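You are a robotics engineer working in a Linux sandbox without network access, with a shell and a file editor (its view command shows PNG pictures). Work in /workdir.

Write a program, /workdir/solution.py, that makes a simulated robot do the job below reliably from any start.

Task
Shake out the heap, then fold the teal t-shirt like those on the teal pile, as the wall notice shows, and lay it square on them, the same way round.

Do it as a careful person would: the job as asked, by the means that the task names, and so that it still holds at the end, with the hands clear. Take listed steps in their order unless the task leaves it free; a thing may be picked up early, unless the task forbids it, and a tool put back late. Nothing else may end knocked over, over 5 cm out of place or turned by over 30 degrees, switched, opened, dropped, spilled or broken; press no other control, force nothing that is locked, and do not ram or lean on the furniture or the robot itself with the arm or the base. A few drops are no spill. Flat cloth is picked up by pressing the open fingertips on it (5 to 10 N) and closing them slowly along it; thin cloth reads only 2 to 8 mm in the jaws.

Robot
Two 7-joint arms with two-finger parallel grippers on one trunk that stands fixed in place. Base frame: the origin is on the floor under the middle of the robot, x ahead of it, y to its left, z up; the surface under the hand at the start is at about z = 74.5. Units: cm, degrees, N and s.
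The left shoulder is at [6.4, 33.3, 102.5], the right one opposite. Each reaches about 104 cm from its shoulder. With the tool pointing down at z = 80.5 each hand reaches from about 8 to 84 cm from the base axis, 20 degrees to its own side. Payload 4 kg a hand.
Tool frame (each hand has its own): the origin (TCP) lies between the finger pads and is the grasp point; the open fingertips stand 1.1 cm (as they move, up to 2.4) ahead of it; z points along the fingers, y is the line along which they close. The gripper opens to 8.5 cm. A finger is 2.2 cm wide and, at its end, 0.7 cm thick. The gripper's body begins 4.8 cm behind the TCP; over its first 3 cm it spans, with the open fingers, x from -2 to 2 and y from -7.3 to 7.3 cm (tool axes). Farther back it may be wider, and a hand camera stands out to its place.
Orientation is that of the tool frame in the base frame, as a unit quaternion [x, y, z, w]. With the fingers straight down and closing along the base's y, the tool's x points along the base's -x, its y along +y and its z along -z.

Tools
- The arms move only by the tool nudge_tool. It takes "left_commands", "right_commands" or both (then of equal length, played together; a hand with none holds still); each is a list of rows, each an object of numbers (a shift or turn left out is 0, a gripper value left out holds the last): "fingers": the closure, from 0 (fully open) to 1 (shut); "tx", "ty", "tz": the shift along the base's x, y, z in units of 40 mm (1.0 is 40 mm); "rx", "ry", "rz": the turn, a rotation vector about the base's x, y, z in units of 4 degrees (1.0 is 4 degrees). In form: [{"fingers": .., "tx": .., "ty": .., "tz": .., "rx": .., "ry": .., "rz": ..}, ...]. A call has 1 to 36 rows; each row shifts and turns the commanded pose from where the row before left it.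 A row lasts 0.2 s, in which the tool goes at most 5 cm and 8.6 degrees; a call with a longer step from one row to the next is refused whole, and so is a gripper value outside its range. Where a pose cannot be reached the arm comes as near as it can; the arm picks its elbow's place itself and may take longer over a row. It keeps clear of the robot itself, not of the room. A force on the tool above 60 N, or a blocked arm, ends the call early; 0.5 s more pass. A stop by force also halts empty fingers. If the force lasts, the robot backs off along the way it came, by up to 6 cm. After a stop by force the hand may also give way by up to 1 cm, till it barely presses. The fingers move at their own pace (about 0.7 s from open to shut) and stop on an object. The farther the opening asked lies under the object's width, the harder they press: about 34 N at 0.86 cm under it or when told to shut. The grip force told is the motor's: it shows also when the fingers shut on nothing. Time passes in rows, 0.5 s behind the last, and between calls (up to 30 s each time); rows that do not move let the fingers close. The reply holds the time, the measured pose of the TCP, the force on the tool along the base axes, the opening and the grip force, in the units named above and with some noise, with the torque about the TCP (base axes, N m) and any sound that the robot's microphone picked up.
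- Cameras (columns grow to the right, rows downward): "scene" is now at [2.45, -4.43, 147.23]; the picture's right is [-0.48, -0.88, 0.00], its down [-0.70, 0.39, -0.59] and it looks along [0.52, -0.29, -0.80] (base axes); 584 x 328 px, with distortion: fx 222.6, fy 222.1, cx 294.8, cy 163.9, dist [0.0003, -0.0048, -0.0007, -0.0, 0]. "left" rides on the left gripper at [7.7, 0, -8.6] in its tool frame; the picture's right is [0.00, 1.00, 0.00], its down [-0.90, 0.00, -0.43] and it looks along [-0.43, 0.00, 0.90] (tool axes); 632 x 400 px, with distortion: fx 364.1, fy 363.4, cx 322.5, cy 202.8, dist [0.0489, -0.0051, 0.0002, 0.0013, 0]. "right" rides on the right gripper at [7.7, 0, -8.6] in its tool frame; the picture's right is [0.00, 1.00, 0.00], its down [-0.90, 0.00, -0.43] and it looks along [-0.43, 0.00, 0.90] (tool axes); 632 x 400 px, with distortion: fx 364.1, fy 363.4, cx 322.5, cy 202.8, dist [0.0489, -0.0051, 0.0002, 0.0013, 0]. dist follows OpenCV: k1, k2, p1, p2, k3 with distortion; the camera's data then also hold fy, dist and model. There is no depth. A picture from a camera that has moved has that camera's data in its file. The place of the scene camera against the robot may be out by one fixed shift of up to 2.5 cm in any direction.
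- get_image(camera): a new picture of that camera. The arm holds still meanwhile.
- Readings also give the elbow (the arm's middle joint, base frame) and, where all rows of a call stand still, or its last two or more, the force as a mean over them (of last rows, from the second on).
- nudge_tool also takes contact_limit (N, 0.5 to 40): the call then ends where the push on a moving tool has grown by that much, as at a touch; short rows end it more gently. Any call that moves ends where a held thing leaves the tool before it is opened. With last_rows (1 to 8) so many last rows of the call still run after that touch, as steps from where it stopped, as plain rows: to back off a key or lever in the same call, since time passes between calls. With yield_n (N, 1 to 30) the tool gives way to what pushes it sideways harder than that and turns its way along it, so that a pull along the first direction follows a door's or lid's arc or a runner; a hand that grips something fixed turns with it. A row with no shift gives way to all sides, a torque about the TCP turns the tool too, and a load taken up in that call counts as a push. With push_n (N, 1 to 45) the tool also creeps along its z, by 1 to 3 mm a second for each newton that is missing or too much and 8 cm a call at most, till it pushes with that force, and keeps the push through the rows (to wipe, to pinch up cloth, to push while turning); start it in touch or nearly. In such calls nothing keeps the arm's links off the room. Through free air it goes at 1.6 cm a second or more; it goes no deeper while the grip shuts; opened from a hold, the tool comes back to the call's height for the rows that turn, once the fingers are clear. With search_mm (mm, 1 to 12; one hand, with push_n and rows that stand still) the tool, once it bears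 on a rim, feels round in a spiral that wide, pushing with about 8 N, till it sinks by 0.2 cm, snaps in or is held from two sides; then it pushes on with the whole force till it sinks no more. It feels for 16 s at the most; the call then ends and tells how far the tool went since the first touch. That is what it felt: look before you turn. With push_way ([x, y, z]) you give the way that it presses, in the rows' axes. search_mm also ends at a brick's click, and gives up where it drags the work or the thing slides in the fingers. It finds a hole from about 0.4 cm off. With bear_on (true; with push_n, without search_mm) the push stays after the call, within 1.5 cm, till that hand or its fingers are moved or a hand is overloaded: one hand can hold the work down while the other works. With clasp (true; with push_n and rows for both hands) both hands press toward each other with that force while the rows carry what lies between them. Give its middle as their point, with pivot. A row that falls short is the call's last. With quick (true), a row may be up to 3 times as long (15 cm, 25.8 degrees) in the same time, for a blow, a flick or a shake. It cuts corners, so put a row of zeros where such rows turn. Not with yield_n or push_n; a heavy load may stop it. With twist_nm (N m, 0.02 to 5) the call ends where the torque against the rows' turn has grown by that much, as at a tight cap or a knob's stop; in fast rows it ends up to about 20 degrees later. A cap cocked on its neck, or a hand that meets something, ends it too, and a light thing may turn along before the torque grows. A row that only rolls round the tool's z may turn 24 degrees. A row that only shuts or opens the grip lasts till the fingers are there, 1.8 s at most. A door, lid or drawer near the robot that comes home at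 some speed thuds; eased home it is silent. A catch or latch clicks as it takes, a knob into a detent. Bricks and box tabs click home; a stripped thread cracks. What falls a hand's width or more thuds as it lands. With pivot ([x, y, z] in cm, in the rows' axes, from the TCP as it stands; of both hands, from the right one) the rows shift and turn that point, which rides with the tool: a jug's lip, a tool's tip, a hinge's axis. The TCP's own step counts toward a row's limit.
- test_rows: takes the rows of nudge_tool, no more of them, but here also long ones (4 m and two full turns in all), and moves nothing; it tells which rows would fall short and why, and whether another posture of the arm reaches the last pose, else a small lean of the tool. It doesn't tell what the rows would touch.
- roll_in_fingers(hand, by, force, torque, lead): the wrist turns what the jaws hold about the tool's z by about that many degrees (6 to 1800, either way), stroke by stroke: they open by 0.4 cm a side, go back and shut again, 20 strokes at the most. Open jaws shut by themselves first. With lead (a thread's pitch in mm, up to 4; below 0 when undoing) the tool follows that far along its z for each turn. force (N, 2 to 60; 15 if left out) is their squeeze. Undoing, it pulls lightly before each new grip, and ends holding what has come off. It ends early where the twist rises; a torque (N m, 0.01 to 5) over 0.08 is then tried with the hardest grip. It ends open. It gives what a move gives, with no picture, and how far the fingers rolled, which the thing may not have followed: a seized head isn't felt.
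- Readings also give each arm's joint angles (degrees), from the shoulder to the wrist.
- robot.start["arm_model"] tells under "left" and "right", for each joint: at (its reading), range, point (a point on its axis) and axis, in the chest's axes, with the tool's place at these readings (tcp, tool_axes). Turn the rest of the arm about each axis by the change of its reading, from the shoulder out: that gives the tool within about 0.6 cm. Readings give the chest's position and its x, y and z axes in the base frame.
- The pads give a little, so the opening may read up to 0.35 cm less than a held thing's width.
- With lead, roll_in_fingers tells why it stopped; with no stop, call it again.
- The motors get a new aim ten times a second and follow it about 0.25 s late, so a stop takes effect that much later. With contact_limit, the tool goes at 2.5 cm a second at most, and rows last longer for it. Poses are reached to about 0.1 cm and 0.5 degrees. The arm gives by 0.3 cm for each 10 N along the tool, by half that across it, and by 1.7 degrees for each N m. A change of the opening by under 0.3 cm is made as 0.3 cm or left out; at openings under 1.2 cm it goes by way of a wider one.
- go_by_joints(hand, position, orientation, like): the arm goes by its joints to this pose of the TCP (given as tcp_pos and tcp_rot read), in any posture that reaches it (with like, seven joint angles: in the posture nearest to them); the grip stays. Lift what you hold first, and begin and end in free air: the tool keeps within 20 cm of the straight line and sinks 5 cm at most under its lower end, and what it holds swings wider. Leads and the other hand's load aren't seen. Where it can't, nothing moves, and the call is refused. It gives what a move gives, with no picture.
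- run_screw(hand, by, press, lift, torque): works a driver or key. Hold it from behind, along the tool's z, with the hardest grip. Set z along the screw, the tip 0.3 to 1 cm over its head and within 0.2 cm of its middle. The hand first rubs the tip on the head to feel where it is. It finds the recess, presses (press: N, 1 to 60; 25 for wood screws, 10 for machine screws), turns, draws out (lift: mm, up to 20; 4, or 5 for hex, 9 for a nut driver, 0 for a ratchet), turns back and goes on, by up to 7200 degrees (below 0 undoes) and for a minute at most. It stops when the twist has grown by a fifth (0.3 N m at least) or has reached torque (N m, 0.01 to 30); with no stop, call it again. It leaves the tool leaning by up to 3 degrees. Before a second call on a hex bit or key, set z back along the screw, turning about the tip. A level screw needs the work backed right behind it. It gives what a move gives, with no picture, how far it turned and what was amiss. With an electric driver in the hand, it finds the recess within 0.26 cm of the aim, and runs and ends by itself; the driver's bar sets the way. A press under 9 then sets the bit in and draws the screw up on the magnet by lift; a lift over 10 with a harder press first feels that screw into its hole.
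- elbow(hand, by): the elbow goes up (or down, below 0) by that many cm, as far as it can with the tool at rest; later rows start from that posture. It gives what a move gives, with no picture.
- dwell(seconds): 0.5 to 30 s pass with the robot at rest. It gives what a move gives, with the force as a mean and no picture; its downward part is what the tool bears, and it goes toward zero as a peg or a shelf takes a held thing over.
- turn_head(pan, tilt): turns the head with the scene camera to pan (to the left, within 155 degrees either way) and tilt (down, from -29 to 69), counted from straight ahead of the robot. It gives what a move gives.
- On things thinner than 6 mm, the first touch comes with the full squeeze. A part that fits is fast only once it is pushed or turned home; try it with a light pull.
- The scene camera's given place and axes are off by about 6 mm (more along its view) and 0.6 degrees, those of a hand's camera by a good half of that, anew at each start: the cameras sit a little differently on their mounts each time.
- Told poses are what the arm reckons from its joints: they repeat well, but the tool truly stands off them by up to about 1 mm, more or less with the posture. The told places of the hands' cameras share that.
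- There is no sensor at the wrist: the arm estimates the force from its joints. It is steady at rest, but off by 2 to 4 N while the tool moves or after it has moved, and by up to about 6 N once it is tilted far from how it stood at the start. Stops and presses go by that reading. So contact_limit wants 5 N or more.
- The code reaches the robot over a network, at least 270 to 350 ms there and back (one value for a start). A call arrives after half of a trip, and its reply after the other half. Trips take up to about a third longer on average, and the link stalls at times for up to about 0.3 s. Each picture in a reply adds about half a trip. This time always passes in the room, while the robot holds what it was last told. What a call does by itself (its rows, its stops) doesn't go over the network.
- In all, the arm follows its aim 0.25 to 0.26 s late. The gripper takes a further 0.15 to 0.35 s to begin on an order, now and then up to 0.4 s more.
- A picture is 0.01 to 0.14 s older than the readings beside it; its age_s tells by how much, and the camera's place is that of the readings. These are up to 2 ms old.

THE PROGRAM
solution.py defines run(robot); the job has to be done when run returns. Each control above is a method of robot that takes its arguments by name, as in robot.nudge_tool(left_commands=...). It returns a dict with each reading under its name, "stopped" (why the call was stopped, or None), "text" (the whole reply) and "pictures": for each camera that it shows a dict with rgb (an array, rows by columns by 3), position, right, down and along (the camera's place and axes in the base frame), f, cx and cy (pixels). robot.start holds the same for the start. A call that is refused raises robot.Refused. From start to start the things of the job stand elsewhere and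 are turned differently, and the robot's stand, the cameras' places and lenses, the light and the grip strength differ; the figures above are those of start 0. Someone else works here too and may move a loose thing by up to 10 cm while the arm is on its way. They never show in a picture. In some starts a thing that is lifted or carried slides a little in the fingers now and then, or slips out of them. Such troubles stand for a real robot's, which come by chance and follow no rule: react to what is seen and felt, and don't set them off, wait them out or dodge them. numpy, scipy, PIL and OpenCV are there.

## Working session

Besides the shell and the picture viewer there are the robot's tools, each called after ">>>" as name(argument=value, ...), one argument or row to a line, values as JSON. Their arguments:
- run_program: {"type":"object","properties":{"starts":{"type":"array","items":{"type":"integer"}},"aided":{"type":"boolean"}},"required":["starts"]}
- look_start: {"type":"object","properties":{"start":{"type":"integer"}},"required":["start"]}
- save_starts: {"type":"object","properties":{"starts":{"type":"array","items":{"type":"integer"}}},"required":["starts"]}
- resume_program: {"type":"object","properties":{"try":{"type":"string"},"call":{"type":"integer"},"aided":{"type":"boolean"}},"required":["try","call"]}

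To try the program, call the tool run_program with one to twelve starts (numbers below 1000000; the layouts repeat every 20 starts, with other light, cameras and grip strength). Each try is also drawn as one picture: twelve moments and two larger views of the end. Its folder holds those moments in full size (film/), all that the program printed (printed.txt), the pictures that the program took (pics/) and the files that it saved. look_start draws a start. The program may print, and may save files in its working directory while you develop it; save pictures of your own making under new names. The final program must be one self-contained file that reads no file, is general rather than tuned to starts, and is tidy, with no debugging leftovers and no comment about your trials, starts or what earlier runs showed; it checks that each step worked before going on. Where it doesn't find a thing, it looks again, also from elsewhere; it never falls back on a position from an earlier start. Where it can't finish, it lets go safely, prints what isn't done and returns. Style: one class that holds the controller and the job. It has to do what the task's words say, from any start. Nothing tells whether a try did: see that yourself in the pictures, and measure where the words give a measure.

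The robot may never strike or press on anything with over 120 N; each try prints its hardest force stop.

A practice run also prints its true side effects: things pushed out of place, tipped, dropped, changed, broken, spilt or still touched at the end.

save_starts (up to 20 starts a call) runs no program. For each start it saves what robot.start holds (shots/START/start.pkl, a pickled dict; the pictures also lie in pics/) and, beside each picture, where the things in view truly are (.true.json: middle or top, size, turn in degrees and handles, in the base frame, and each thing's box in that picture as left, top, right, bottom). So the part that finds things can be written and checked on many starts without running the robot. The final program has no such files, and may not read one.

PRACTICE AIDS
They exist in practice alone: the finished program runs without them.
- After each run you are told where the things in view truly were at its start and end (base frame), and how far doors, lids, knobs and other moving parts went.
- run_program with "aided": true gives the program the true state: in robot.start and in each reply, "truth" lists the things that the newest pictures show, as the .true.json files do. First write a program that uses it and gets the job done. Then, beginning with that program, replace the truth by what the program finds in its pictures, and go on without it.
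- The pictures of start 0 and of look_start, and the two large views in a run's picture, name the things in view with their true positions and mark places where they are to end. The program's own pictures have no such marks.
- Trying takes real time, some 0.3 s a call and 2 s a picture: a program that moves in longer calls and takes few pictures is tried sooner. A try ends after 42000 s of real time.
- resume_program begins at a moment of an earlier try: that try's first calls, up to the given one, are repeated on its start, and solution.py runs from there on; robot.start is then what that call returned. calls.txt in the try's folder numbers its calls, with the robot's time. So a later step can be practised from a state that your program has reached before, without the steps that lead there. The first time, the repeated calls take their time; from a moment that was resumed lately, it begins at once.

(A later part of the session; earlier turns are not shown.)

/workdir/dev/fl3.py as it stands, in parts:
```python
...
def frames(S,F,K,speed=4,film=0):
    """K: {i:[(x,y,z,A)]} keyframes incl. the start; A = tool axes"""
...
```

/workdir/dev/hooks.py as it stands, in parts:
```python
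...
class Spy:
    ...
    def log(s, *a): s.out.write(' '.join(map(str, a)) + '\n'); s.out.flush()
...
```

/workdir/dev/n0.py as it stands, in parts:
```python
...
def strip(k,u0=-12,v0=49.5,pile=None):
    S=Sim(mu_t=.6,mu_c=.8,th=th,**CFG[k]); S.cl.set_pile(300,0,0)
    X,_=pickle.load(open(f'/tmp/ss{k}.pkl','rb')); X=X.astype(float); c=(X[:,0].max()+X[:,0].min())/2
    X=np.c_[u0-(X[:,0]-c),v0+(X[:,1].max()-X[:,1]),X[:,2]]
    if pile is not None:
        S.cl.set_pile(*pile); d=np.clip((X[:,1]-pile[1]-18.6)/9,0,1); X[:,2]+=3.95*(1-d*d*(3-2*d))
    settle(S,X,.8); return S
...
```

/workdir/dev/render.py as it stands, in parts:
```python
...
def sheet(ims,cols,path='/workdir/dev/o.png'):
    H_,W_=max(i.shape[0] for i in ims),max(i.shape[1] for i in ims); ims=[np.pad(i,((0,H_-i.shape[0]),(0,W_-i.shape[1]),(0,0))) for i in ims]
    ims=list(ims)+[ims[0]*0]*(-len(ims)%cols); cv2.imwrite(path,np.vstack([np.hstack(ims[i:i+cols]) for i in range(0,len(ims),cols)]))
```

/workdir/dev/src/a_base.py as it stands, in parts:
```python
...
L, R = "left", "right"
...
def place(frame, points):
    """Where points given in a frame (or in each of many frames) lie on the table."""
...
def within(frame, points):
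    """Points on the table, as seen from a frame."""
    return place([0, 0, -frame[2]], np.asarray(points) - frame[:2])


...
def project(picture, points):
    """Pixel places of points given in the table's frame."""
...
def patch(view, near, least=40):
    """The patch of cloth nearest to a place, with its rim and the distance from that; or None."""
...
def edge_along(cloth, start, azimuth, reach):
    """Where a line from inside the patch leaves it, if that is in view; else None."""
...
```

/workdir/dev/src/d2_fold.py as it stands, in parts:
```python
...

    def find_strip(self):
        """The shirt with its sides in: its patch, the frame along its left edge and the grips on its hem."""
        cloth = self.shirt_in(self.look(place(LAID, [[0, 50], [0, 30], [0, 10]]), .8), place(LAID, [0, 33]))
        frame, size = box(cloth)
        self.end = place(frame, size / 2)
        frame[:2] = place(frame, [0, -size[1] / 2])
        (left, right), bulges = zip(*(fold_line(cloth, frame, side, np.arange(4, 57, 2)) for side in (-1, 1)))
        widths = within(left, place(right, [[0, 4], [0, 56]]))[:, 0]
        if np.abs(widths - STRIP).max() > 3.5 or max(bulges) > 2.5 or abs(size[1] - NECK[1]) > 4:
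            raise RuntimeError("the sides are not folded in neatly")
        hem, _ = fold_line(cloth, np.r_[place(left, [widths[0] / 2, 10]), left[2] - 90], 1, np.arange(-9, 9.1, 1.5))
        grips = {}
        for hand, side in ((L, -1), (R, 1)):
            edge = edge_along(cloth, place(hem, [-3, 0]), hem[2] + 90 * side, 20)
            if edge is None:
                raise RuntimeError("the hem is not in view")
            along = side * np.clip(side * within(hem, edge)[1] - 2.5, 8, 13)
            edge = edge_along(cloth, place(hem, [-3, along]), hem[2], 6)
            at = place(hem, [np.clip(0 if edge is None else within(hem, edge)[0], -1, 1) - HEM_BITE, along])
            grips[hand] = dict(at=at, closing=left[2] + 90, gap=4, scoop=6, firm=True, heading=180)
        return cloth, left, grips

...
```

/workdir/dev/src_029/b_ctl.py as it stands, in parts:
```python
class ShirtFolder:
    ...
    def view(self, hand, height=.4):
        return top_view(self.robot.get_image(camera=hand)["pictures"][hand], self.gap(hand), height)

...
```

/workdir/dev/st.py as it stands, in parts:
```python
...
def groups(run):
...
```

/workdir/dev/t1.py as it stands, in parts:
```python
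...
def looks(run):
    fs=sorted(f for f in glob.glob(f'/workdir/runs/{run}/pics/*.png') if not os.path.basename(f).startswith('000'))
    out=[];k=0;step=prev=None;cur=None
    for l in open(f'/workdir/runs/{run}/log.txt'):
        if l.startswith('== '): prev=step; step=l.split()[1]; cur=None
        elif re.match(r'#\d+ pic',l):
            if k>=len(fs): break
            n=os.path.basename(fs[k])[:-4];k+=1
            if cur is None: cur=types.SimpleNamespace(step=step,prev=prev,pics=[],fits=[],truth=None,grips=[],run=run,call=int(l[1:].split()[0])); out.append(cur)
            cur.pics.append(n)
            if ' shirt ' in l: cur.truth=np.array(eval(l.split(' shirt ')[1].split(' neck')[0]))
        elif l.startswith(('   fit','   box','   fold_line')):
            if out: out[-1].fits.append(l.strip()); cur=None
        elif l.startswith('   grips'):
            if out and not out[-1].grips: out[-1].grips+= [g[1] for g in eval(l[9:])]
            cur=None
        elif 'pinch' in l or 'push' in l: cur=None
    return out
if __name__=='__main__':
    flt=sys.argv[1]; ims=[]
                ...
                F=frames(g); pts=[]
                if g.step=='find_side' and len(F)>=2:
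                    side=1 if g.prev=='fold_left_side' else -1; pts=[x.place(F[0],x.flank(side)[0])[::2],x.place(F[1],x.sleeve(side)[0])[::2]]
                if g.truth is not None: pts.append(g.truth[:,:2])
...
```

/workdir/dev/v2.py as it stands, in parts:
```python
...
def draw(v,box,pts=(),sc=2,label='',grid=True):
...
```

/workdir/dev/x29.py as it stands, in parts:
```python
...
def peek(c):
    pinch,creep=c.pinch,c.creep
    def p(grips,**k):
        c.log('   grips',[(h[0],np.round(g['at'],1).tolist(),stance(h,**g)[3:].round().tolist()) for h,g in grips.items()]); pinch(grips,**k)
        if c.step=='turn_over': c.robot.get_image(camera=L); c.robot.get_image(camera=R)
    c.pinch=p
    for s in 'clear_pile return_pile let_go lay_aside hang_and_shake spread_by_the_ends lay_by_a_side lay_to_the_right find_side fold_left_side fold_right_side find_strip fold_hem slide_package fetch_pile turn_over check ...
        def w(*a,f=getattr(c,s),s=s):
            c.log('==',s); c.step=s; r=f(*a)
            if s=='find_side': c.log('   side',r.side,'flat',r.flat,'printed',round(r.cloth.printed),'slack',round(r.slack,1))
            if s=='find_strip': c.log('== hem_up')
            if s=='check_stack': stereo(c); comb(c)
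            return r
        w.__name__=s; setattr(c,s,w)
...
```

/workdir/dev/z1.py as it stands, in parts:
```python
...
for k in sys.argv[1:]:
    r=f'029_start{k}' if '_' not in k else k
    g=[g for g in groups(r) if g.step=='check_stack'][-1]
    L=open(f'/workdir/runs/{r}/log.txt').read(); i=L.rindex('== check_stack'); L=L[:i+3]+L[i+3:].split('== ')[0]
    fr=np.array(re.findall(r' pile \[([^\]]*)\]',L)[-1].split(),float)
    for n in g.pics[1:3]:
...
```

View /workdir/dev/o1.png

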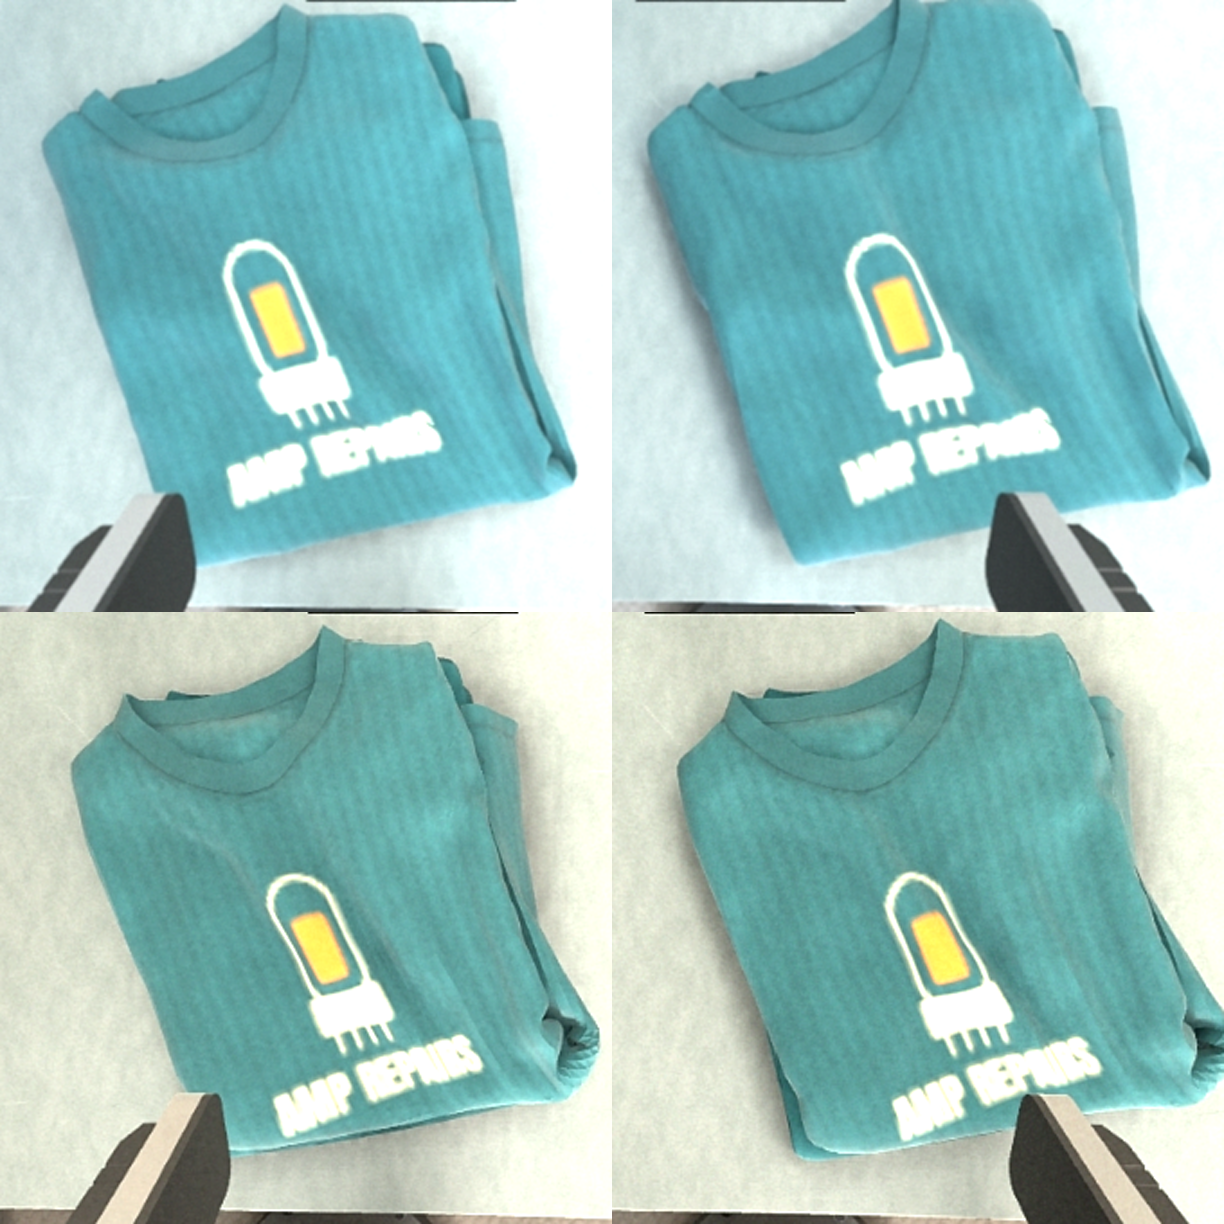

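View /workdir/dev/o2.png

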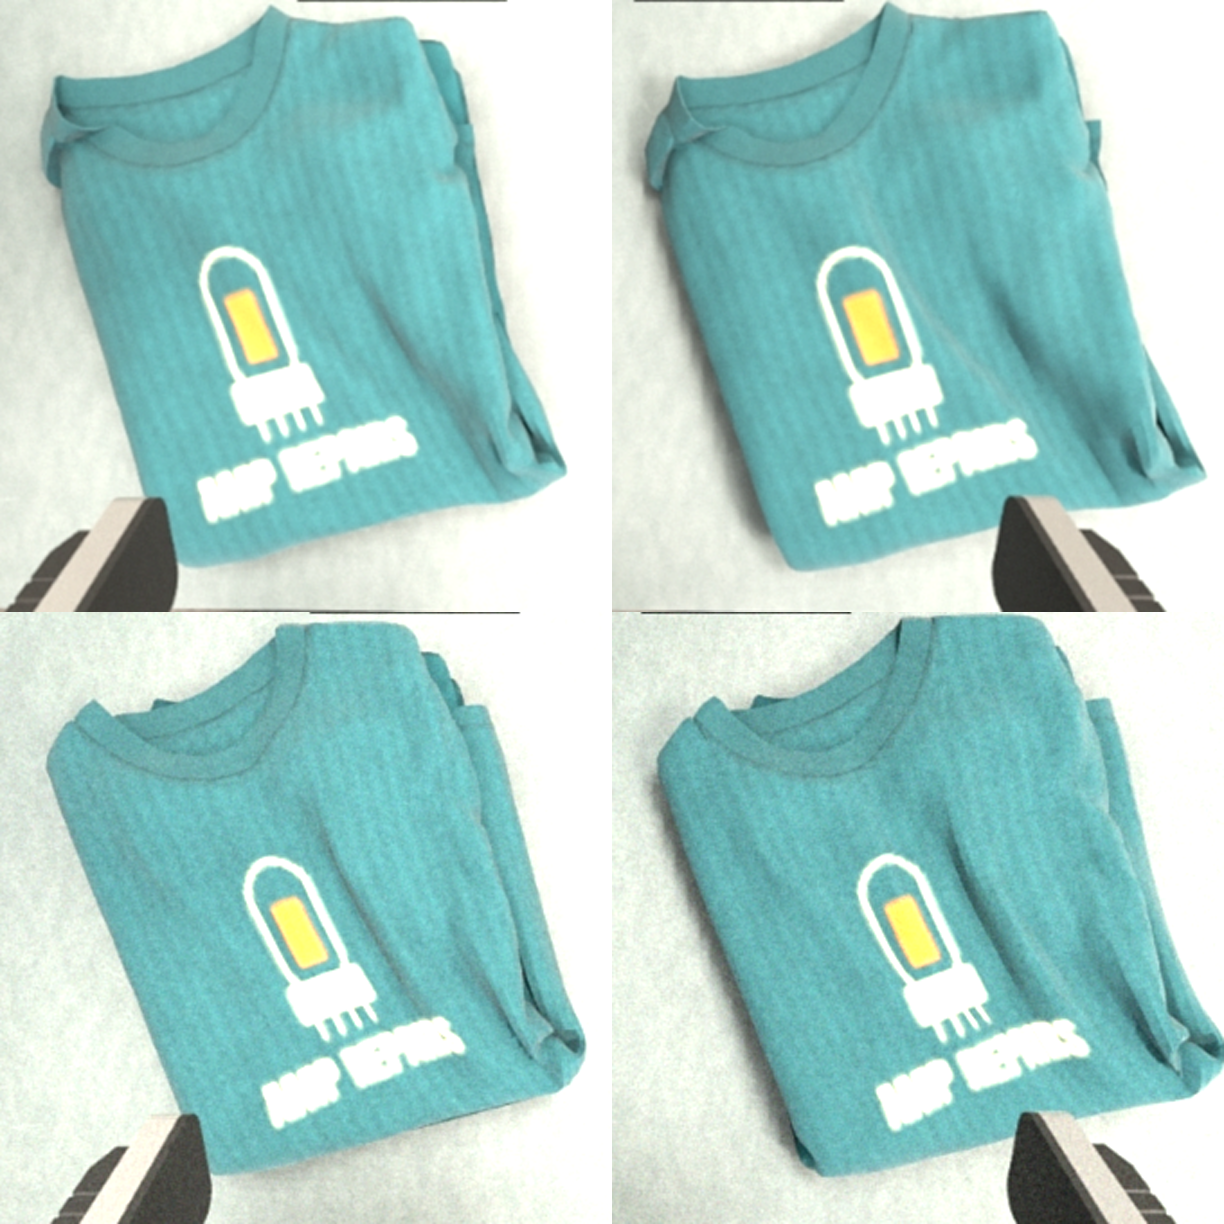

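```bash
cd /workdir/dev; cat > z2.py <<'E'
from t1 import *
def rect(p,fr,h,half=(20,23),px=7,mirror=False):
    a,b=np.meshgrid(np.arange(-half[0],half[0],1/px),np.arange(half[1],-half[1],-1/px)); uv=x.place(fr,np.dstack([-a if mirror else a,b]))
    c,r=(t.astype(np.float32) for t in x.project(p,np.dstack([uv,0*a+h]))); im=cv2.remap(p['rgb'].astype(np.float32),c,r,cv2.INTER_CUBIC)
    teal=(im[...,1]>im[...,0]*1.3); g=np.median(im[...,1][teal]); im=(im/g); im=(150*im.clip(0,9)**1.8).clip(0,255).astype(np.uint8)
    cv2.rectangle(im,(int((half[0]-14.3)*px),int((half[1]-18.6)*px)),(int((half[0]+14.3)*px),int((half[1]+18.6)*px)),(255,0,0)); cv2.line(im,(half[0]*px,0),(half[0]*px,40),(255,0,0))
    return im
if __name__=='__main__':
  ims=[]
  for k in sys.argv[1:]:
    r=f'029_start{k}' if '_' not in k else k; G=looks(r); L=open(f'/workdir/runs/{r}/log.txt').read()
    a=[g for g in G if g.step=='slide_package'][-1]; b=[g for g in G if g.step=='fetch_pile' and 'box' in g.fits[0]][-1]; c=[g for g in G if g.step=='check_stack'][0]
    i=L.rindex('== check_stack'); fr=np.array(re.findall(r' pile \[([^\]]*)\]',L[i:].split('== comb')[0])[-1].split(),float)
    for g,f,h,m in ((a,frames(a)[0],1.5,1),(b,frames(b)[0],1.5,1),(c,fr,5,0)):
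        im=rect(pic(r,g.pics[0]),f,h,mirror=m); cv2.putText(im,f'{k} {g.step}',(3,12),0,.45,(200,0,0)); ims.append(im)
  n=len(ims)//3; sheet(ims[0::3]+ims[1::3]+ims[2::3],n)
E
python3 z2.py 40 43 46 49
```

```text
(no output)
```

View /workdir/dev/o.png

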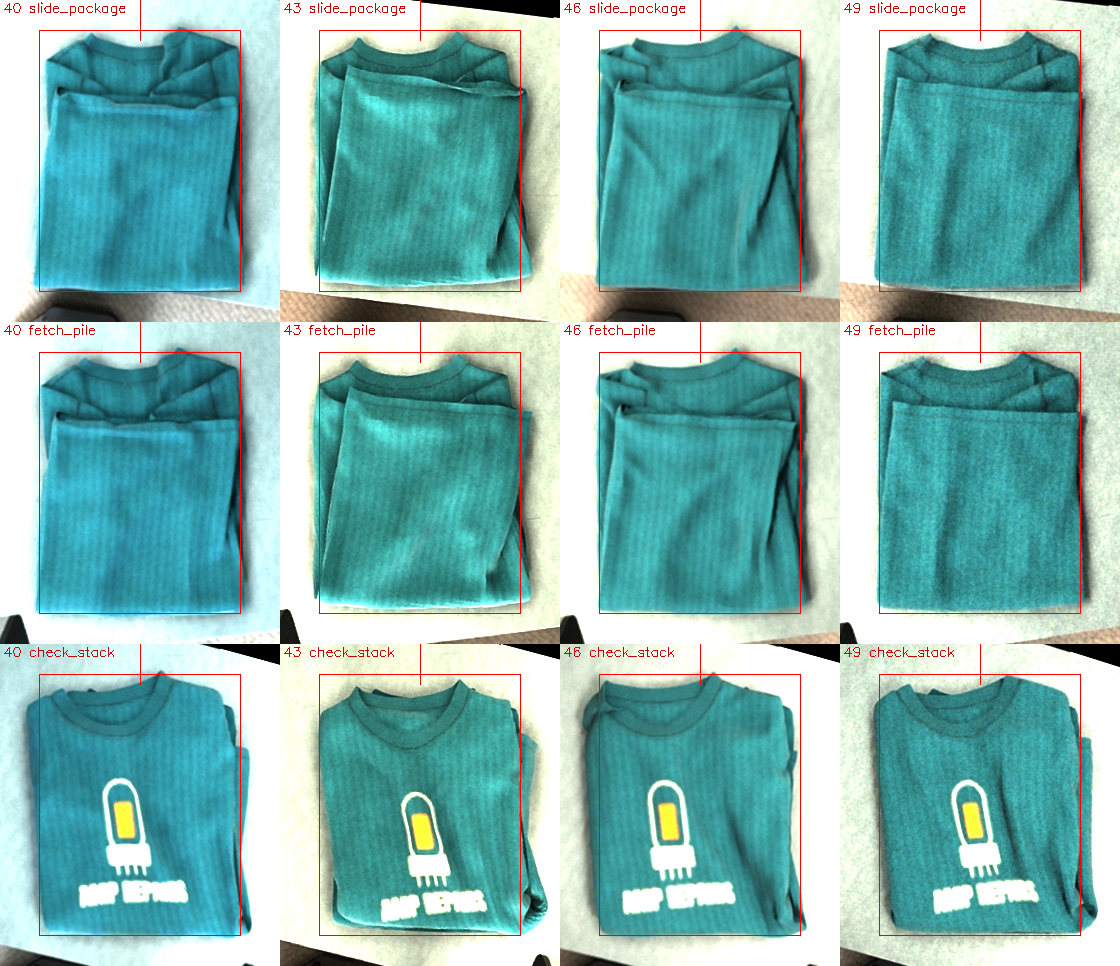

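```bash
cd /workdir/dev
head -12 x27.py; grep -n "sweep\|SWEEP" src_027/*.py | head; cat > q2.py <<'E'
from t1 import *
for k in range(40,52):
    r=f'029_start{k}'; G=looks(r)
    s=[g for g in G if g.step=='find_side' and g.prev=='fold_left_side'][-1]; F=frames(s); body,arm=F[0],F[1]
    ln=[f for f in s.fits if 'fold_line' in f]; line=np.array(re.search(r'\[([^\]]*)\]',ln[0]).group(1).split(),float) if ln else None
    if line is None:
        L=open(f'/workdir/runs/{r}/log.txt').read(); line=np.array(re.findall(r'fold_line fold_right_side \[([^\]]*)\]',L)[-1].split(),float)
    h=x.within(line,[body[:2],x.place(arm,[0,64.1])])[:,0]
    o=f'{k} body{body} arm{arm} line{line} halves{h}'
    t=[g for g in G if g.step=='find_strip']
    if t:
        t=t[-1]; cl=x.patch(view(t,.8),(-16,85)); F=frames(t); left,right=F[1],F[2]
        W=[]
        for y in (3,15,30,45,57):
            c=x.place(body,[0,y]); e=[x.edge_along(cl,c,body[2]+a,25) for a in (180,0)]; W.append([np.nan if q is None else x.within(body,q)[0] for q in e])
        o+=' edges '+' '.join(f'{a:.1f}/{b:.1f}' for a,b in W)
    print(o)
E
python3 q2.py
```

```text
G={1:(5,2.1,8),2:(5.5,2.35,18),3:(4.5,3.15,2),4:(5,1.5,12)}
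BASE=dict(SIDE_Z=(2.2,3.),SIDE_STROKE=4.5,SIDE_OPEN=2.2,TIP_BITE=.9,HEM_END=73,HEM_HEIGHT=7,HEM_STROKE=2.5,HEM_OPEN=3,FLIP_NEAR=2.2,FLIP_SWEEP=0,FLIP_INSET=3,FLIP_HEIGHT=8,FLIP_STROKE=5,FLIP_OPEN=2)
k=start_no()%20
V=dict(BASE); g=1+k%4
V.update(FLIP_GRIP={L:G[g],R:G[g]},FLIP_SWEEP=2*(g==4))
if k%3==1: V.update(TIP_BITE=0)
if k%3==2: V.update(SIDE_Z=(1.6,2.4),TIP_BITE=1.2,SIDE_OPEN=1.6)
if k//4%3==1: V.update(HEM_END=73.7,HEM_HEIGHT=3,HEM_STROKE=3.5,HEM_OPEN=2.2,FLIP_NEAR=6,FLIP_HEIGHT=10.5,FLIP_INSET=4,FLIP_STROKE=4)
if k//4%3==2: V.update(HEM_END=73.5,HEM_HEIGHT=5,HEM_STROKE=3,HEM_OPEN=2.2,FLIP_NEAR=4,FLIP_HEIGHT=6.8,FLIP_INSET=2.5,FLIP_STROKE=5.5)
globals().update(V)
def peek(c):
    pinch,release=c.pinch,c.release
src_027/c_grip.py:15:    def pinch(self, grips, force=8.0, rise=2.0, sweep=(0, 0)):
src_027/c_grip.py:31:            if np.any(sweep):
src_027/c_grip.py:32:                self.go({hand: shifted(self.poses[hand], sweep) for hand in spots}, step=1)
src_027/f_stack.py:44:        self.pinch(grips, force=12, rise=1.5, sweep=FLIP_SWEEP * unit(frame[2]))
40 body[-16.1  51.1  -4. ] arm[-15.6  50.9  -2.3] line[-29.2  52.   -1.1] halves[13.1 15. ] edges -11.3/15.5 -12.6/15.3 -13.7/15.2 -14.0/14.4 -14.3/14.1
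41 body[-16.5  49.6  -2.4] arm[-20.4  51.7  -6.4] line[-28.7  50.1  -1. ] halves[12.2 14.3] edges -9.8/16.1 -10.6/17.3 -11.5/16.9 -12.3/16.3 -12.3/15.6
42 body[-16.9  51.3  -5. ] arm[-17.3  52.1  -5.1] line[-29.4  52.4  -2.4] halves[12.5 15.1] edges -10.0/16.1 -11.9/15.8 -12.7/16.0 -14.0/15.4 -14.0/14.6
43 body[-16.9  51.   -4.9] arm[-16.9  52.2  -5.3] line[-28.9  52.1  -2.1] halves[12.  15.6] edges -9.6/16.3 -11.6/16.7 -13.4/16.8 -13.4/16.0 -13.2/15.5
44 body[-16.9  51.3  -3.4] arm[-16.4  51.8  -4.6] line[-30.7  52.1  -2.9] halves[13.8 16.2] edges -10.2/15.9 -11.9/16.5 -13.0/16.0 -13.7/15.6 -12.6/15.7
45 body[-16.2  51.   -4.5] arm[-16.8  52.3  -5.2] line[-29.7  52.1  -2.9] halves[13.5 15.4] edges -11.0/15.4 -12.4/16.0 -13.6/16.3 -14.0/16.1 -14.2/15.7
46 body[-16.6  51.6  -5.8] arm[-13.5  51.3  -3. ] line[-31.4  53.1  -4.9] halves[14.9 15.9] edges -10.9/14.6 -13.2/14.6 -14.9/14.3 -15.3/14.0 -15.6/13.6
47 body[-16.6  51.   -2.2] arm[-18.9  52.   -5.3] line[-30.   51.5  -2.7] halves[13.4 14. ] edges -10.3/16.2 -11.4/16.7 -12.2/17.1 -12.8/16.6 -12.5/15.6
48 body[-17.1  53.5  -3.2] arm[-13.   52.4   0.7] line[-27.5  54.   -1.6] halves[10.4 12. ] edges -8.7/16.9 -9.9/17.2 -10.5/16.9 -10.8/16.5 -10.2/15.6
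49 body[-17.   51.4  -4.8] arm[-16.5  52.   -4.1] line[-29.4  52.5  -2.8] halves[12.4 14.4] edges -10.0/16.4 -11.7/16.7 -12.4/16.5 -12.9/15.5 -13.2/14.7Traceback (most recent call last):
  File "/workdir/dev/q2.py", line 4, in <module>
    s=[g for g in G if g.step=='find_side' and g.prev=='fold_left_side'][-1]; F=frames(s); body,arm=F[0],F[1]
                                                                                                    ~^^^
IndexError: list index out of range
```

```bash
cd /workdir/dev; cat > z3.py <<'E'
from z2 import *
ims=[]
for k in range(4,16):
    r=f'027_start{k}'; G=[g for g in groups(r)]; L=open(f'/workdir/runs/{r}/log.txt').read()
    print(k,1+k%4,[g.step for g in G][-4:])
    c=[g for g in G if g.step=='check_stack']
    if not c: continue
    i=L.index('== check_stack'); fr=np.array(re.findall(r' pile \[([^\]]*)\]',L[:i+3]+L[i+3:].split('== ')[0])[-1].split(),float)
    n=[n for n in c[0].pics if 'right' in n][0]
    im=rect(pic(r,n),fr,5); cv2.putText(im,f'{k} g{1+k%4}',(3,12),0,.45,(200,0,0)); ims.append(im)
sheet(ims,4)
E
python3 z3.py
```

```text
4 1 ['turn_over', 'check_stack', 'return_pile', 'return_pile']
5 2 ['check_stack', 'return_pile', 'return_pile', 'return_pile']
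6 3 ['return_pile', 'hang_and_shake', 'spread_by_the_ends', 'lay_by_a_side']
7 4 ['return_pile', 'hang_and_shake', 'spread_by_the_ends', 'lay_by_a_side']
8 1 ['lay_by_a_side', 'return_pile', 'hang_and_shake', 'spread_by_the_ends']
9 2 ['return_pile', 'return_pile', 'return_pile', 'return_pile']
10 3 ['return_pile', 'hang_and_shake', 'spread_by_the_ends', 'lay_by_a_side']
11 4 ['hang_and_shake', 'spread_by_the_ends', 'return_pile', 'hang_and_shake']
12 1 ['hang_and_shake', 'spread_by_the_ends', 'lay_by_a_side', 'lay_face_down']
13 2 ['spread_by_the_ends', 'lay_by_a_side', 'lay_face_down', 'lay_face_down']
14 3 ['return_pile', 'return_pile', 'hang_and_shake', 'spread_by_the_ends']
15 4 ['hang_and_shake', 'spread_by_the_ends', 'lay_by_a_side', 'lay_face_down']
```

View /workdir/dev/o.png

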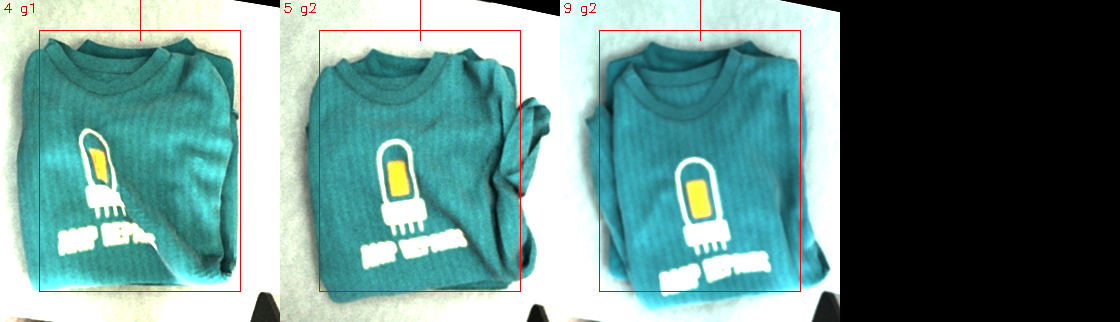

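```bash
cd /workdir/dev; cat > q3.py <<'E'
import re,glob,numpy as np
np.set_printoptions(precision=1,suppress=True,linewidth=200)
for f in sorted(glob.glob('../runs/029_start*/log.txt')):
    L=open(f).read()
    if '== check_stack' not in L: continue
    a,b=L.split('== check_stack')[:2]
    est=np.array(re.findall(r'fit find_pile \[([^\]]*)\]',a)[-1].split(),float)
    e0=np.array(re.findall(r'fit find_pile \[([^\]]*)\]',a)[0].split(),float)
    P=lambda l:[np.array(q.split(),float) for q in re.findall(r'\[([^\[\]]*)\]',l.split(' pile ')[1])]
    p=P([l for l in b.split('\n') if ' pile [' in l][0]); l0=[l for l in a.split('\n') if ' pile [' in l]
    print(f[8:19],'est',est,'after flip',p[0]-est,p[-1]-est,'n',len(l0), (P(l0[0])[0]-e0,P(l0[0])[-1]-e0) if l0 else '')
    print('     ',re.sub(r' q[-\d,]+','',b.split('\n')[1])[14:200])
    s=a.split('== slide_package')[-1].split('== fetch')[0].strip().split('\n'); print('     ',re.sub(r' q[-\d,]+','',s[-1])[14:200])
E
python3 q3.py
```

```text
029_start40 est [ 9.7 74.2 12.6] after flip [0.3 0.  1.4] [ 0.5  0.2 -0.6] n 2 (array([0.2, 0. , 1.1]), array([ 0.3,  0.4, -1.9]))
      ] look<check_stack(21) L[25.3 60.9  6.1] F[ 0  2 -1] g2.16 R[22.2 82.9  6.1] F[ 1 -2  3] g2.23
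      ] bear<slide_package(1) L[-24.5  54.8   1.1] F[-1  1  8] g1.87
029_start41 est [10.1 74.  10. ] after flip [ 5.6  0.  13. ] [ 6.8  0.  11. ] n 1 (array([-0.3, -0.3,  1. ]), array([-0.8,  0.2, -1. ]))
      ] look<check_stack(21) L[25.  61.3  6.2] F[ 1  0 -1] g2.25 R[20.6 90.1  6.1] F[-1 -3 -2] g2.21
      ] slide_package<attempt(13) L[-22.2  55.9   1.1] F[ 2 -1  4] g1.89 R[-20.   75.3   1.4] F[ 1 -2  9] g2.08
029_start42 est [10.3 74.6 11.5] after flip [ 0.2 -0.3  1.5] [ 0.3 -0.2  0.5] n 1 (array([ 0.1, -0.3,  1. ]), array([-1.1, -0.1, -2. ]))
      ] look<check_stack(21) L[25.4 62.   6.2] F[-1  0  5] g2.24 R[22.  90.7  6.1] F[ 0 -2 -1] g2.20
      ] slide_package<attempt(13) L[-22.2  55.    1.2] F[2 0 6] g1.86 R[-19.1  74.1   1.5] F[ 0 -1  9] g2.01
029_start43 est [11.3 74.1 11.3] after flip [-0.2 -0.1  2.7] [-0.2 -0.1  0.7] n 1 (array([-0.2, -0.4,  2.2]), array([-0.5,  0.2, -0.8]))
      ] look<check_stack(21) L[25.7 62.2  6.2] F[-2 -3  0] g2.20 R[23.3 83.5  6.1] F[ 1 -1 -1] g2.24
      ] slide_package<attempt(13) L[-24.3  58.4   1. ] F[-1 -1  5] g1.96 R[-20.4  77.7   1.3] F[ 0 -2  6] g1.99
029_start44 est [ 9.4 74.1 11.8] after flip [ 1.8 -0.4  3.2] [ 2.1 -0.3  1.2] n 1 (array([ 0.7, -0.4,  1.5]), array([ 0. ,  0. , -1.5]))
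      ] look<check_stack(21) L[24.4 61.4  6.2] F[0 0 1] g2.24 R[20.6 89.9  6.2] F[ 1  2 -3] g2.16
      ] slide_package<attempt(13) L[-23.6  54.5   1.2] F[ 2 -1  4] g1.87 R[-21.1  73.8   1.5] F[ 1 -1  7] g2.03
029_start45 est [10.5 75.8 12.8] after flip [ 1.4 -1.4  4.2] [ 2.1 -1.3  3.2] n 1 (array([-0.3, -0.2,  1.9]), array([-1.5,  0.1, -1.1]))
      ] look<check_stack(21) L[26.3 63.5  6.2] F[-4  1  2] g2.20 R[21.8 91.9  6.1] F[2 1 3] g2.24
      ] slide_package<attempt(13) L[-23.8  56.9   1.1] F[0 0 4] g1.93 R[-19.8  76.1   1.4] F[2 0 8] g1.99
029_start46 est [ 9.9 74.2 12.6] after flip [0.6 0.3 1.4] [ 0.7  0.5 -0.6] n 1 (array([0.5, 0.2, 1.2]), array([-0.7,  0.4, -1.8]))
      ] look<check_stack(21) L[25.3 61.6  6.1] F[0 0 0] g2.18 R[22.1 83.2  6.1] F[0 0 0] g2.18
      ] bear<slide_package(1) L[-24.8  54.    1.1] F[-2 -1  9] g1.87
029_start47 est [10.  73.7 10.6] after flip [0.3 0.3 1.4] [0.5 0.3 0.4] n 1 (array([0.2, 0.2, 1.8]), array([-1.1,  0.4, -1.2]))
      ] look<check_stack(21) L[25.7 60.2  6.2] F[0 0 3] g2.20 R[21.4 89.4  5.9] F[0 1 2] g2.17
      ] slide_package<attempt(13) L[-24.7  54.9   1.1] F[ 1 -1  6] g1.88 R[-21.3  74.    1.3] F[ 1  0 10] g1.99
029_start48 est [ 9.4 74.9 13.7] after flip [-0.5  0.1  1.3] [-0.2  0.2  0.3] n 1 (array([-0.7,  0. ,  1.4]), array([-1.1,  0.6, -1.6]))
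      ] look<check_stack(20) L[24.6 62.2  6.2] F[ 0 -2  3] g2.16 R[19.4 90.9  6.1] F[-1  3  3] g2.16
      ] slide_package<attempt(13) L[-21.2  54.9   1.2] F[1 0 6] g1.92 R[-17.6  74.1   1.5] F[ 2 -2 10] g1.96
029_start49 est [10.1 75.1 14.2] after flip [-0.1  0.1  1.8] [ 0.2  0.2 -0.2] n 2 (array([-0.3,  0.2,  0.9]), array([-1.3,  0.2, -2.1]))
      ] look<check_stack(21) L[25.6 63.2  6.2] F[-3  2  5] g2.20 R[21.8 84.8  6.1] F[-2 -2 -3] g2.20
      ] slide_package<attempt(13) L[-24.1  56.5   1.2] F[1 0 7] g1.86 R[-20.5  75.6   1.4] F[ 0 -1  6] g2.05
029_start51 est [10.2 75.2 12. ] after flip [ 0.4 -0.7  2. ] [ 0.5 -0.5  0. ] n 1 (array([ 0.3, -0.7,  0.9]), array([-0.3, -0.6, -1.1]))
      ] look<check_stack(21) L[25.6 62.6  6.3] F[-6 -2  3] g2.16 R[21.8 91.2  6.1] F[0 1 0] g2.24
      ] bear<slide_package(1) L[-24.3  57.3   1. ] F[-3 -1  7] g1.88
```

```bash
cd /workdir/dev; sed -i 's#runs/029_start\*#runs/02[678]_start*#' q3.py; python3 - <<'E'
import re,glob,numpy as np
np.set_printoptions(precision=1,suppress=True,linewidth=200)
for f in sorted(glob.glob('../runs/02[678]_start*/log.txt')):
    L=open(f).read()
    if '== check_stack' not in L: continue
    a,b=L.split('== check_stack')[:2]
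    est=np.array(re.findall(r'fit find_pile \[([^\]]*)\]',a)[-1].split(),float)
    P=lambda l:[np.array(q.split(),float) for q in re.findall(r'\[([^\[\]]*)\]',l.split(' pile ')[1])]
    l=[l for l in b.split('\n') if ' pile [' in l]
    if l: p=P(l[0]); print(f[8:19],'est',est,'after flip',p[0]-est,p[-1]-est)
E
python3 z2.py 41 44 45 42
```

```text
027_start11 est [10.6 75.2  7.6] after flip [55.9  2.5  5.4] [55.4  2.8  4.4]
027_start14 est [11.4 76.2  9.6] after flip [46.5 -2.  -5.6] [44.8 -1.6 -7.6]
027_start4/ est [10.4 74.9  7. ] after flip [0.6 0.  1. ] [ 0.   0.3 -1. ]
027_start5/ est [10.3 76.3  8.4] after flip [0.2 0.4 2.6] [0.  0.5 0.6]
027_start9/ est [ 8.8 75.8  8.3] after flip [ 0.3 -0.1  1.7] [-0.2  0.1 -0.3]
028_start18 est [10.4 72.3 13.1] after flip [-0.3 -0.8  3.9] [ 1.4  0.9 -0.1]
028_start20 est [11.6 74.3 14.8] after flip [-0.1 -0.6  1.2] [ 0.1 -0.5 -0.8]
028_start26 est [11.7 74.5 14.3] after flip [-0.1 -0.1  1.7] [ 0.2  0.  -0.3]
```

View /workdir/dev/o.png

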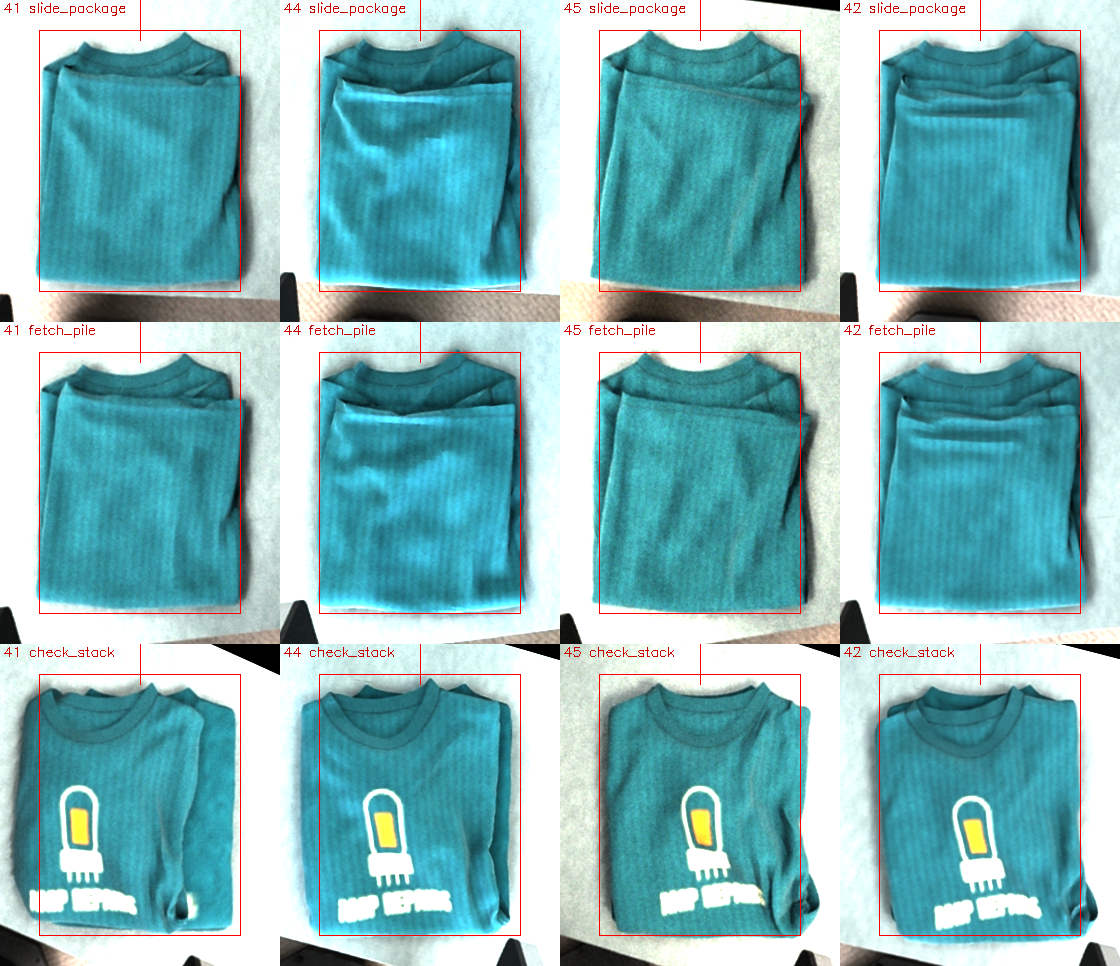

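```bash
cd /workdir/dev
grep -n "==\|fit\|side\|went\|!" ../runs/029_start50/log.txt | cut -c1-150 | head -70; cat > z4.py <<'E'
from t1 import *
r=sys.argv[1]; ims=[]
for g in looks(r):
    if g.step in ('return_pile','fetch_pile') or g.step is None: continue
    g.pics=[n for n in g.pics]
    ims.append(draw(view(g),(-48,42,40,121),[np.array(g.grips)] if g.grips else [],sc=.85,label=f"#{g.call} {g.step}"))
sheet(ims[int(os.environ.get('A',0)):int(os.environ.get('B',16))],4)
E
python3 z4.py 029_start50
```

```text
3:== clear_pile
4:== return_pile
9:   fit find_pile [65.9 78.  13.2] 0.86
10:== hang_and_shake
22:== spread_by_the_ends
27:== lay_by_a_side
28:#19[56.6|2895] look<lay_by_a_side(21) L[-33.9  59.5  19.5] F[-1 -1  2] g0.72 q39,43,-3,75,6,20,-4 R[27.8 69.1 20.5] F[-1  0  1] g0.36 q-60,10,5,113
29:#20[61.7|3267] look<lay_by_a_side(21) L[-34.1  49.    3.9] F[0 0 2] g0.68 q37,51,-4,78,5,32,-3 R[-2. 72. 51.] F[ 1 -1  1] g8.53 q-20,13,-10,53,13,9
31:   fit lay_by_a_side [-17.8   4.9 -29.5] 0.29
32:   fit lay_by_a_side [36.7 39.  94.9] 0.26
33:== lay_aside
34:== let_go
35:#22[64.4|3459] let_go<lay_aside(6) R[-1.9 72.1 51.3] F[ 1 -1  1] g8.53
36:#23[72.5|4007] lay_aside<attempt(35) L[-42.  58.   6.] F[-3  0  2] g0.68 q33,62,-2,47,2,51,0 R[40.  71.9 45. ] F[1 0 2] g8.53 q-62,9,12,68,-5,83,9
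37:== let_go
39:A step went wrong (lay by a side: no sleeve lies free beside the corner that is held).
40:== clear_pile
41:== return_pile
45:   fit find_pile [65.6 77.9 12.7] 0.87
46:== hang_and_shake
58:== spread_by_the_ends
63:== lay_by_a_side
64:#41[128.1|6118] look<lay_by_a_side(23) L[-34.   59.3  19.3] F[-2 -1  3] g0.61 q42,43,2,75,-3,20,2 R[29.5 69.1 20.4] F[1 0 0] g0.65 q-49,10,21,113,-
65:#42[133.3|6423] look<lay_by_a_side(22) L[-34.   49.1   4. ] F[ 0 -1  0] g0.61 q40,50,2,78,-3,31,3 R[-2. 72. 51.] F[1 0 0] g8.53 q-9,13,6,53,8,95,-2
68:   fit lay_by_a_side [-18.8  13.8 -30. ] 0.94
69:   fit lay_by_a_side [36.8 51.9 77.3] 0.26
71:#45[140.4|6717] pinch<lay_by_a_side(14) R[-17.2  75.1  -0.1] F[ 2 -1 10] g5.54 q-8,52,-8,80,21,44,-72
72:#46[143.1|6861] pinch<lay_by_a_side(8) R[-16.8  75.2   1.4] F[1 0 1] g0.36
73:== lay_to_the_right
74:== find_side
75:#47[150.8|7282] look<find_side(34) L[-2.9 55.7 21.3] F[0 6 1] g0.50 q64,45,0,61,1,40,-5 R[  5.9 104.7  24.2] F[ 0 -6  0] g0.32 q-45,42,-20,69,26,32
76:#48[159.2|7466] look<find_side(33) L[-28.   37.7  15.7] F[-2  0  2] g4.54 q43,31,-1,90,-2,45,8 R[-16.1  56.7  50.9] F[ 2 -1  1] g8.53 q-4,16,-38,52
78:#50[162.7|7477] look<find_side(7) R[ 0.9 84.7 51.1] F[2 0 0] g8.53
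80:#52[165.3|7486] look<find_side(5) R[-17.7  98.7  50.9] F[0 0 2] g8.53
82:   fit find_side [ 3.4 49.7 -2.1] 0.95
83:   fit find_side [10.5 48.1  6.4] 0.7
84:   fit find_side [11.3 48.3  8.3] 0.79
85:   side -1 flat True printed 0 slack 6.0
86:== fold_left_side
88:#54[169.4|7522] pinch<take_side(13) L[-19.9  53.8   0.1] F[-2 -1  8] g4.57 q52,66,2,47,-1,57,-4 R[-24.7  98.8   0.3] F[ 2 -1  6] g5.62 q-17,78,-28,
89:#55[172.7|7667] pinch<take_side(8) L[-19.9  53.7   1.2] F[-2  1 -1] g0.32 R[-24.3  98.8   1. ] F[1 0 0] g0.47
90:#56[181.6|8060] fold_left_side<fold_sides(36) L[-36.1  56.5   3.5] F[-2  0  3] g0.32 q37,60,0,56,-3,44,10 R[-36.7 104.3   5.8] F[ 1 -1  1] g0.47 q-
91:== find_side
92:#57[189.7|8280] look<find_side(32) L[-27.9  38.   16. ] F[-1  0  3] g2.20 q45,31,1,90,-2,44,7 R[-2.1 54.7 51.1] F[1 0 1] g8.53 q-26,-6,-28,72,12,96
94:#59[193.2|8291] look<find_side(7) R[-15.3  84.8  51.1] F[1 0 1] g8.53
96:#61[196.3|8302] look<find_side(5) R[ 4.7 96.6 51. ] F[1 0 2] g8.53
98:   fit find_side [-17.9  51.8  -6.2] 0.95
99:   fit find_side [-9.9 45.3  5.2] 0.86
100:   fit find_side [-10.1  45.2   4.2] 0.87
101:   side 1 flat True printed 0 slack 2.2
102:== fold_right_side
103:   fold_line fold_right_side [-29.6  53.1  -4. ] 0.44
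105:#63[200.7|8340] pinch<take_side(14) L[ 6.6 52.5  0.2] F[-2  0  8] g4.57 q70,74,-2,30,2,62,1 R[ 14.3 101.8  -0.1] F[ 2 -1  8] g5.54 q-47,71,-23,40,
106:#64[203.9|8478] pinch<take_side(8) L[ 6.7 52.5  1.3] F[-2  0  0] g0.29 R[ 14.5 101.8   1. ] F[1 0 1] g0.40
107:== lay_to_the_right
108:== find_side
109:#65[212.3|8780] look<find_side(34) L[-6.  55.2 23.7] F[-3  1  1] g0.29 q62,42,1,64,1,40,-5 R[  2.3 106.7  27.5] F[ 2 -1  1] g0.40 q-46,44,-28,64,3
110:#66[220.7|8877] look<find_side(34) L[-27.7  38.1  15.9] F[-1 -2  2] g4.46 q44,31,-1,90,-1,45,7 R[-15.9  56.4  50.9] F[0 0 0] g8.50 q-7,16,-43,52,3
112:#68[224.3|8888] look<find_side(7) R[ 0.9 84.6 51.1] F[1 0 0] g8.50
114:#70[226.8|8895] look<find_side(5) R[-17.8  98.7  51. ] F[ 1 -1  2] g8.50
116:   fit find_side [-2.  53.9 -4. ] 0.99
117:   fit find_side [-1.1 54.3 -2. ] 0.75
118:   fit find_side [-2.2 54.2 -2.9] 0.91
119:   side -1 flat True printed 0 slack 0.4
120:== fold_left_side
122:#72[231.1|8948] pinch<take_side(14) L[-25.8  58.9   0.2] F[-1 -2  6] g4.54 q46,73,1,30,-2,64,4 R[-28.3 109.7   0.6] F[ 3 -2  6] g5.51 q-13,84,-21,
123:#73[234.8|9197] pinch<take_side(8) L[-25.5  58.8   1.1] F[-3 -1  0] g0.36 R[-28.  109.6   1.6] F[ 2 -1  1] g0.43
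124:#74[240.2|9375] fold_left_side<fold_sides(19) L[13.8 56.5 58.6] F[0 1 2] g0.36 q72,39,-5,30,2,45,0 R[ 22.8 106.3  66.5] F[ 2 -1  1] g0.43 q-72,36,
125:#75[244.6|9509] fold_left_side<fold_sides(18) L[-36.   56.6   3.5] F[0 0 0] g0.36 q37,60,0,56,-4,44,11 R[-36.9 107.6   5.2] F[1 0 0] g0.43 q-10,83
126:== find_side
```

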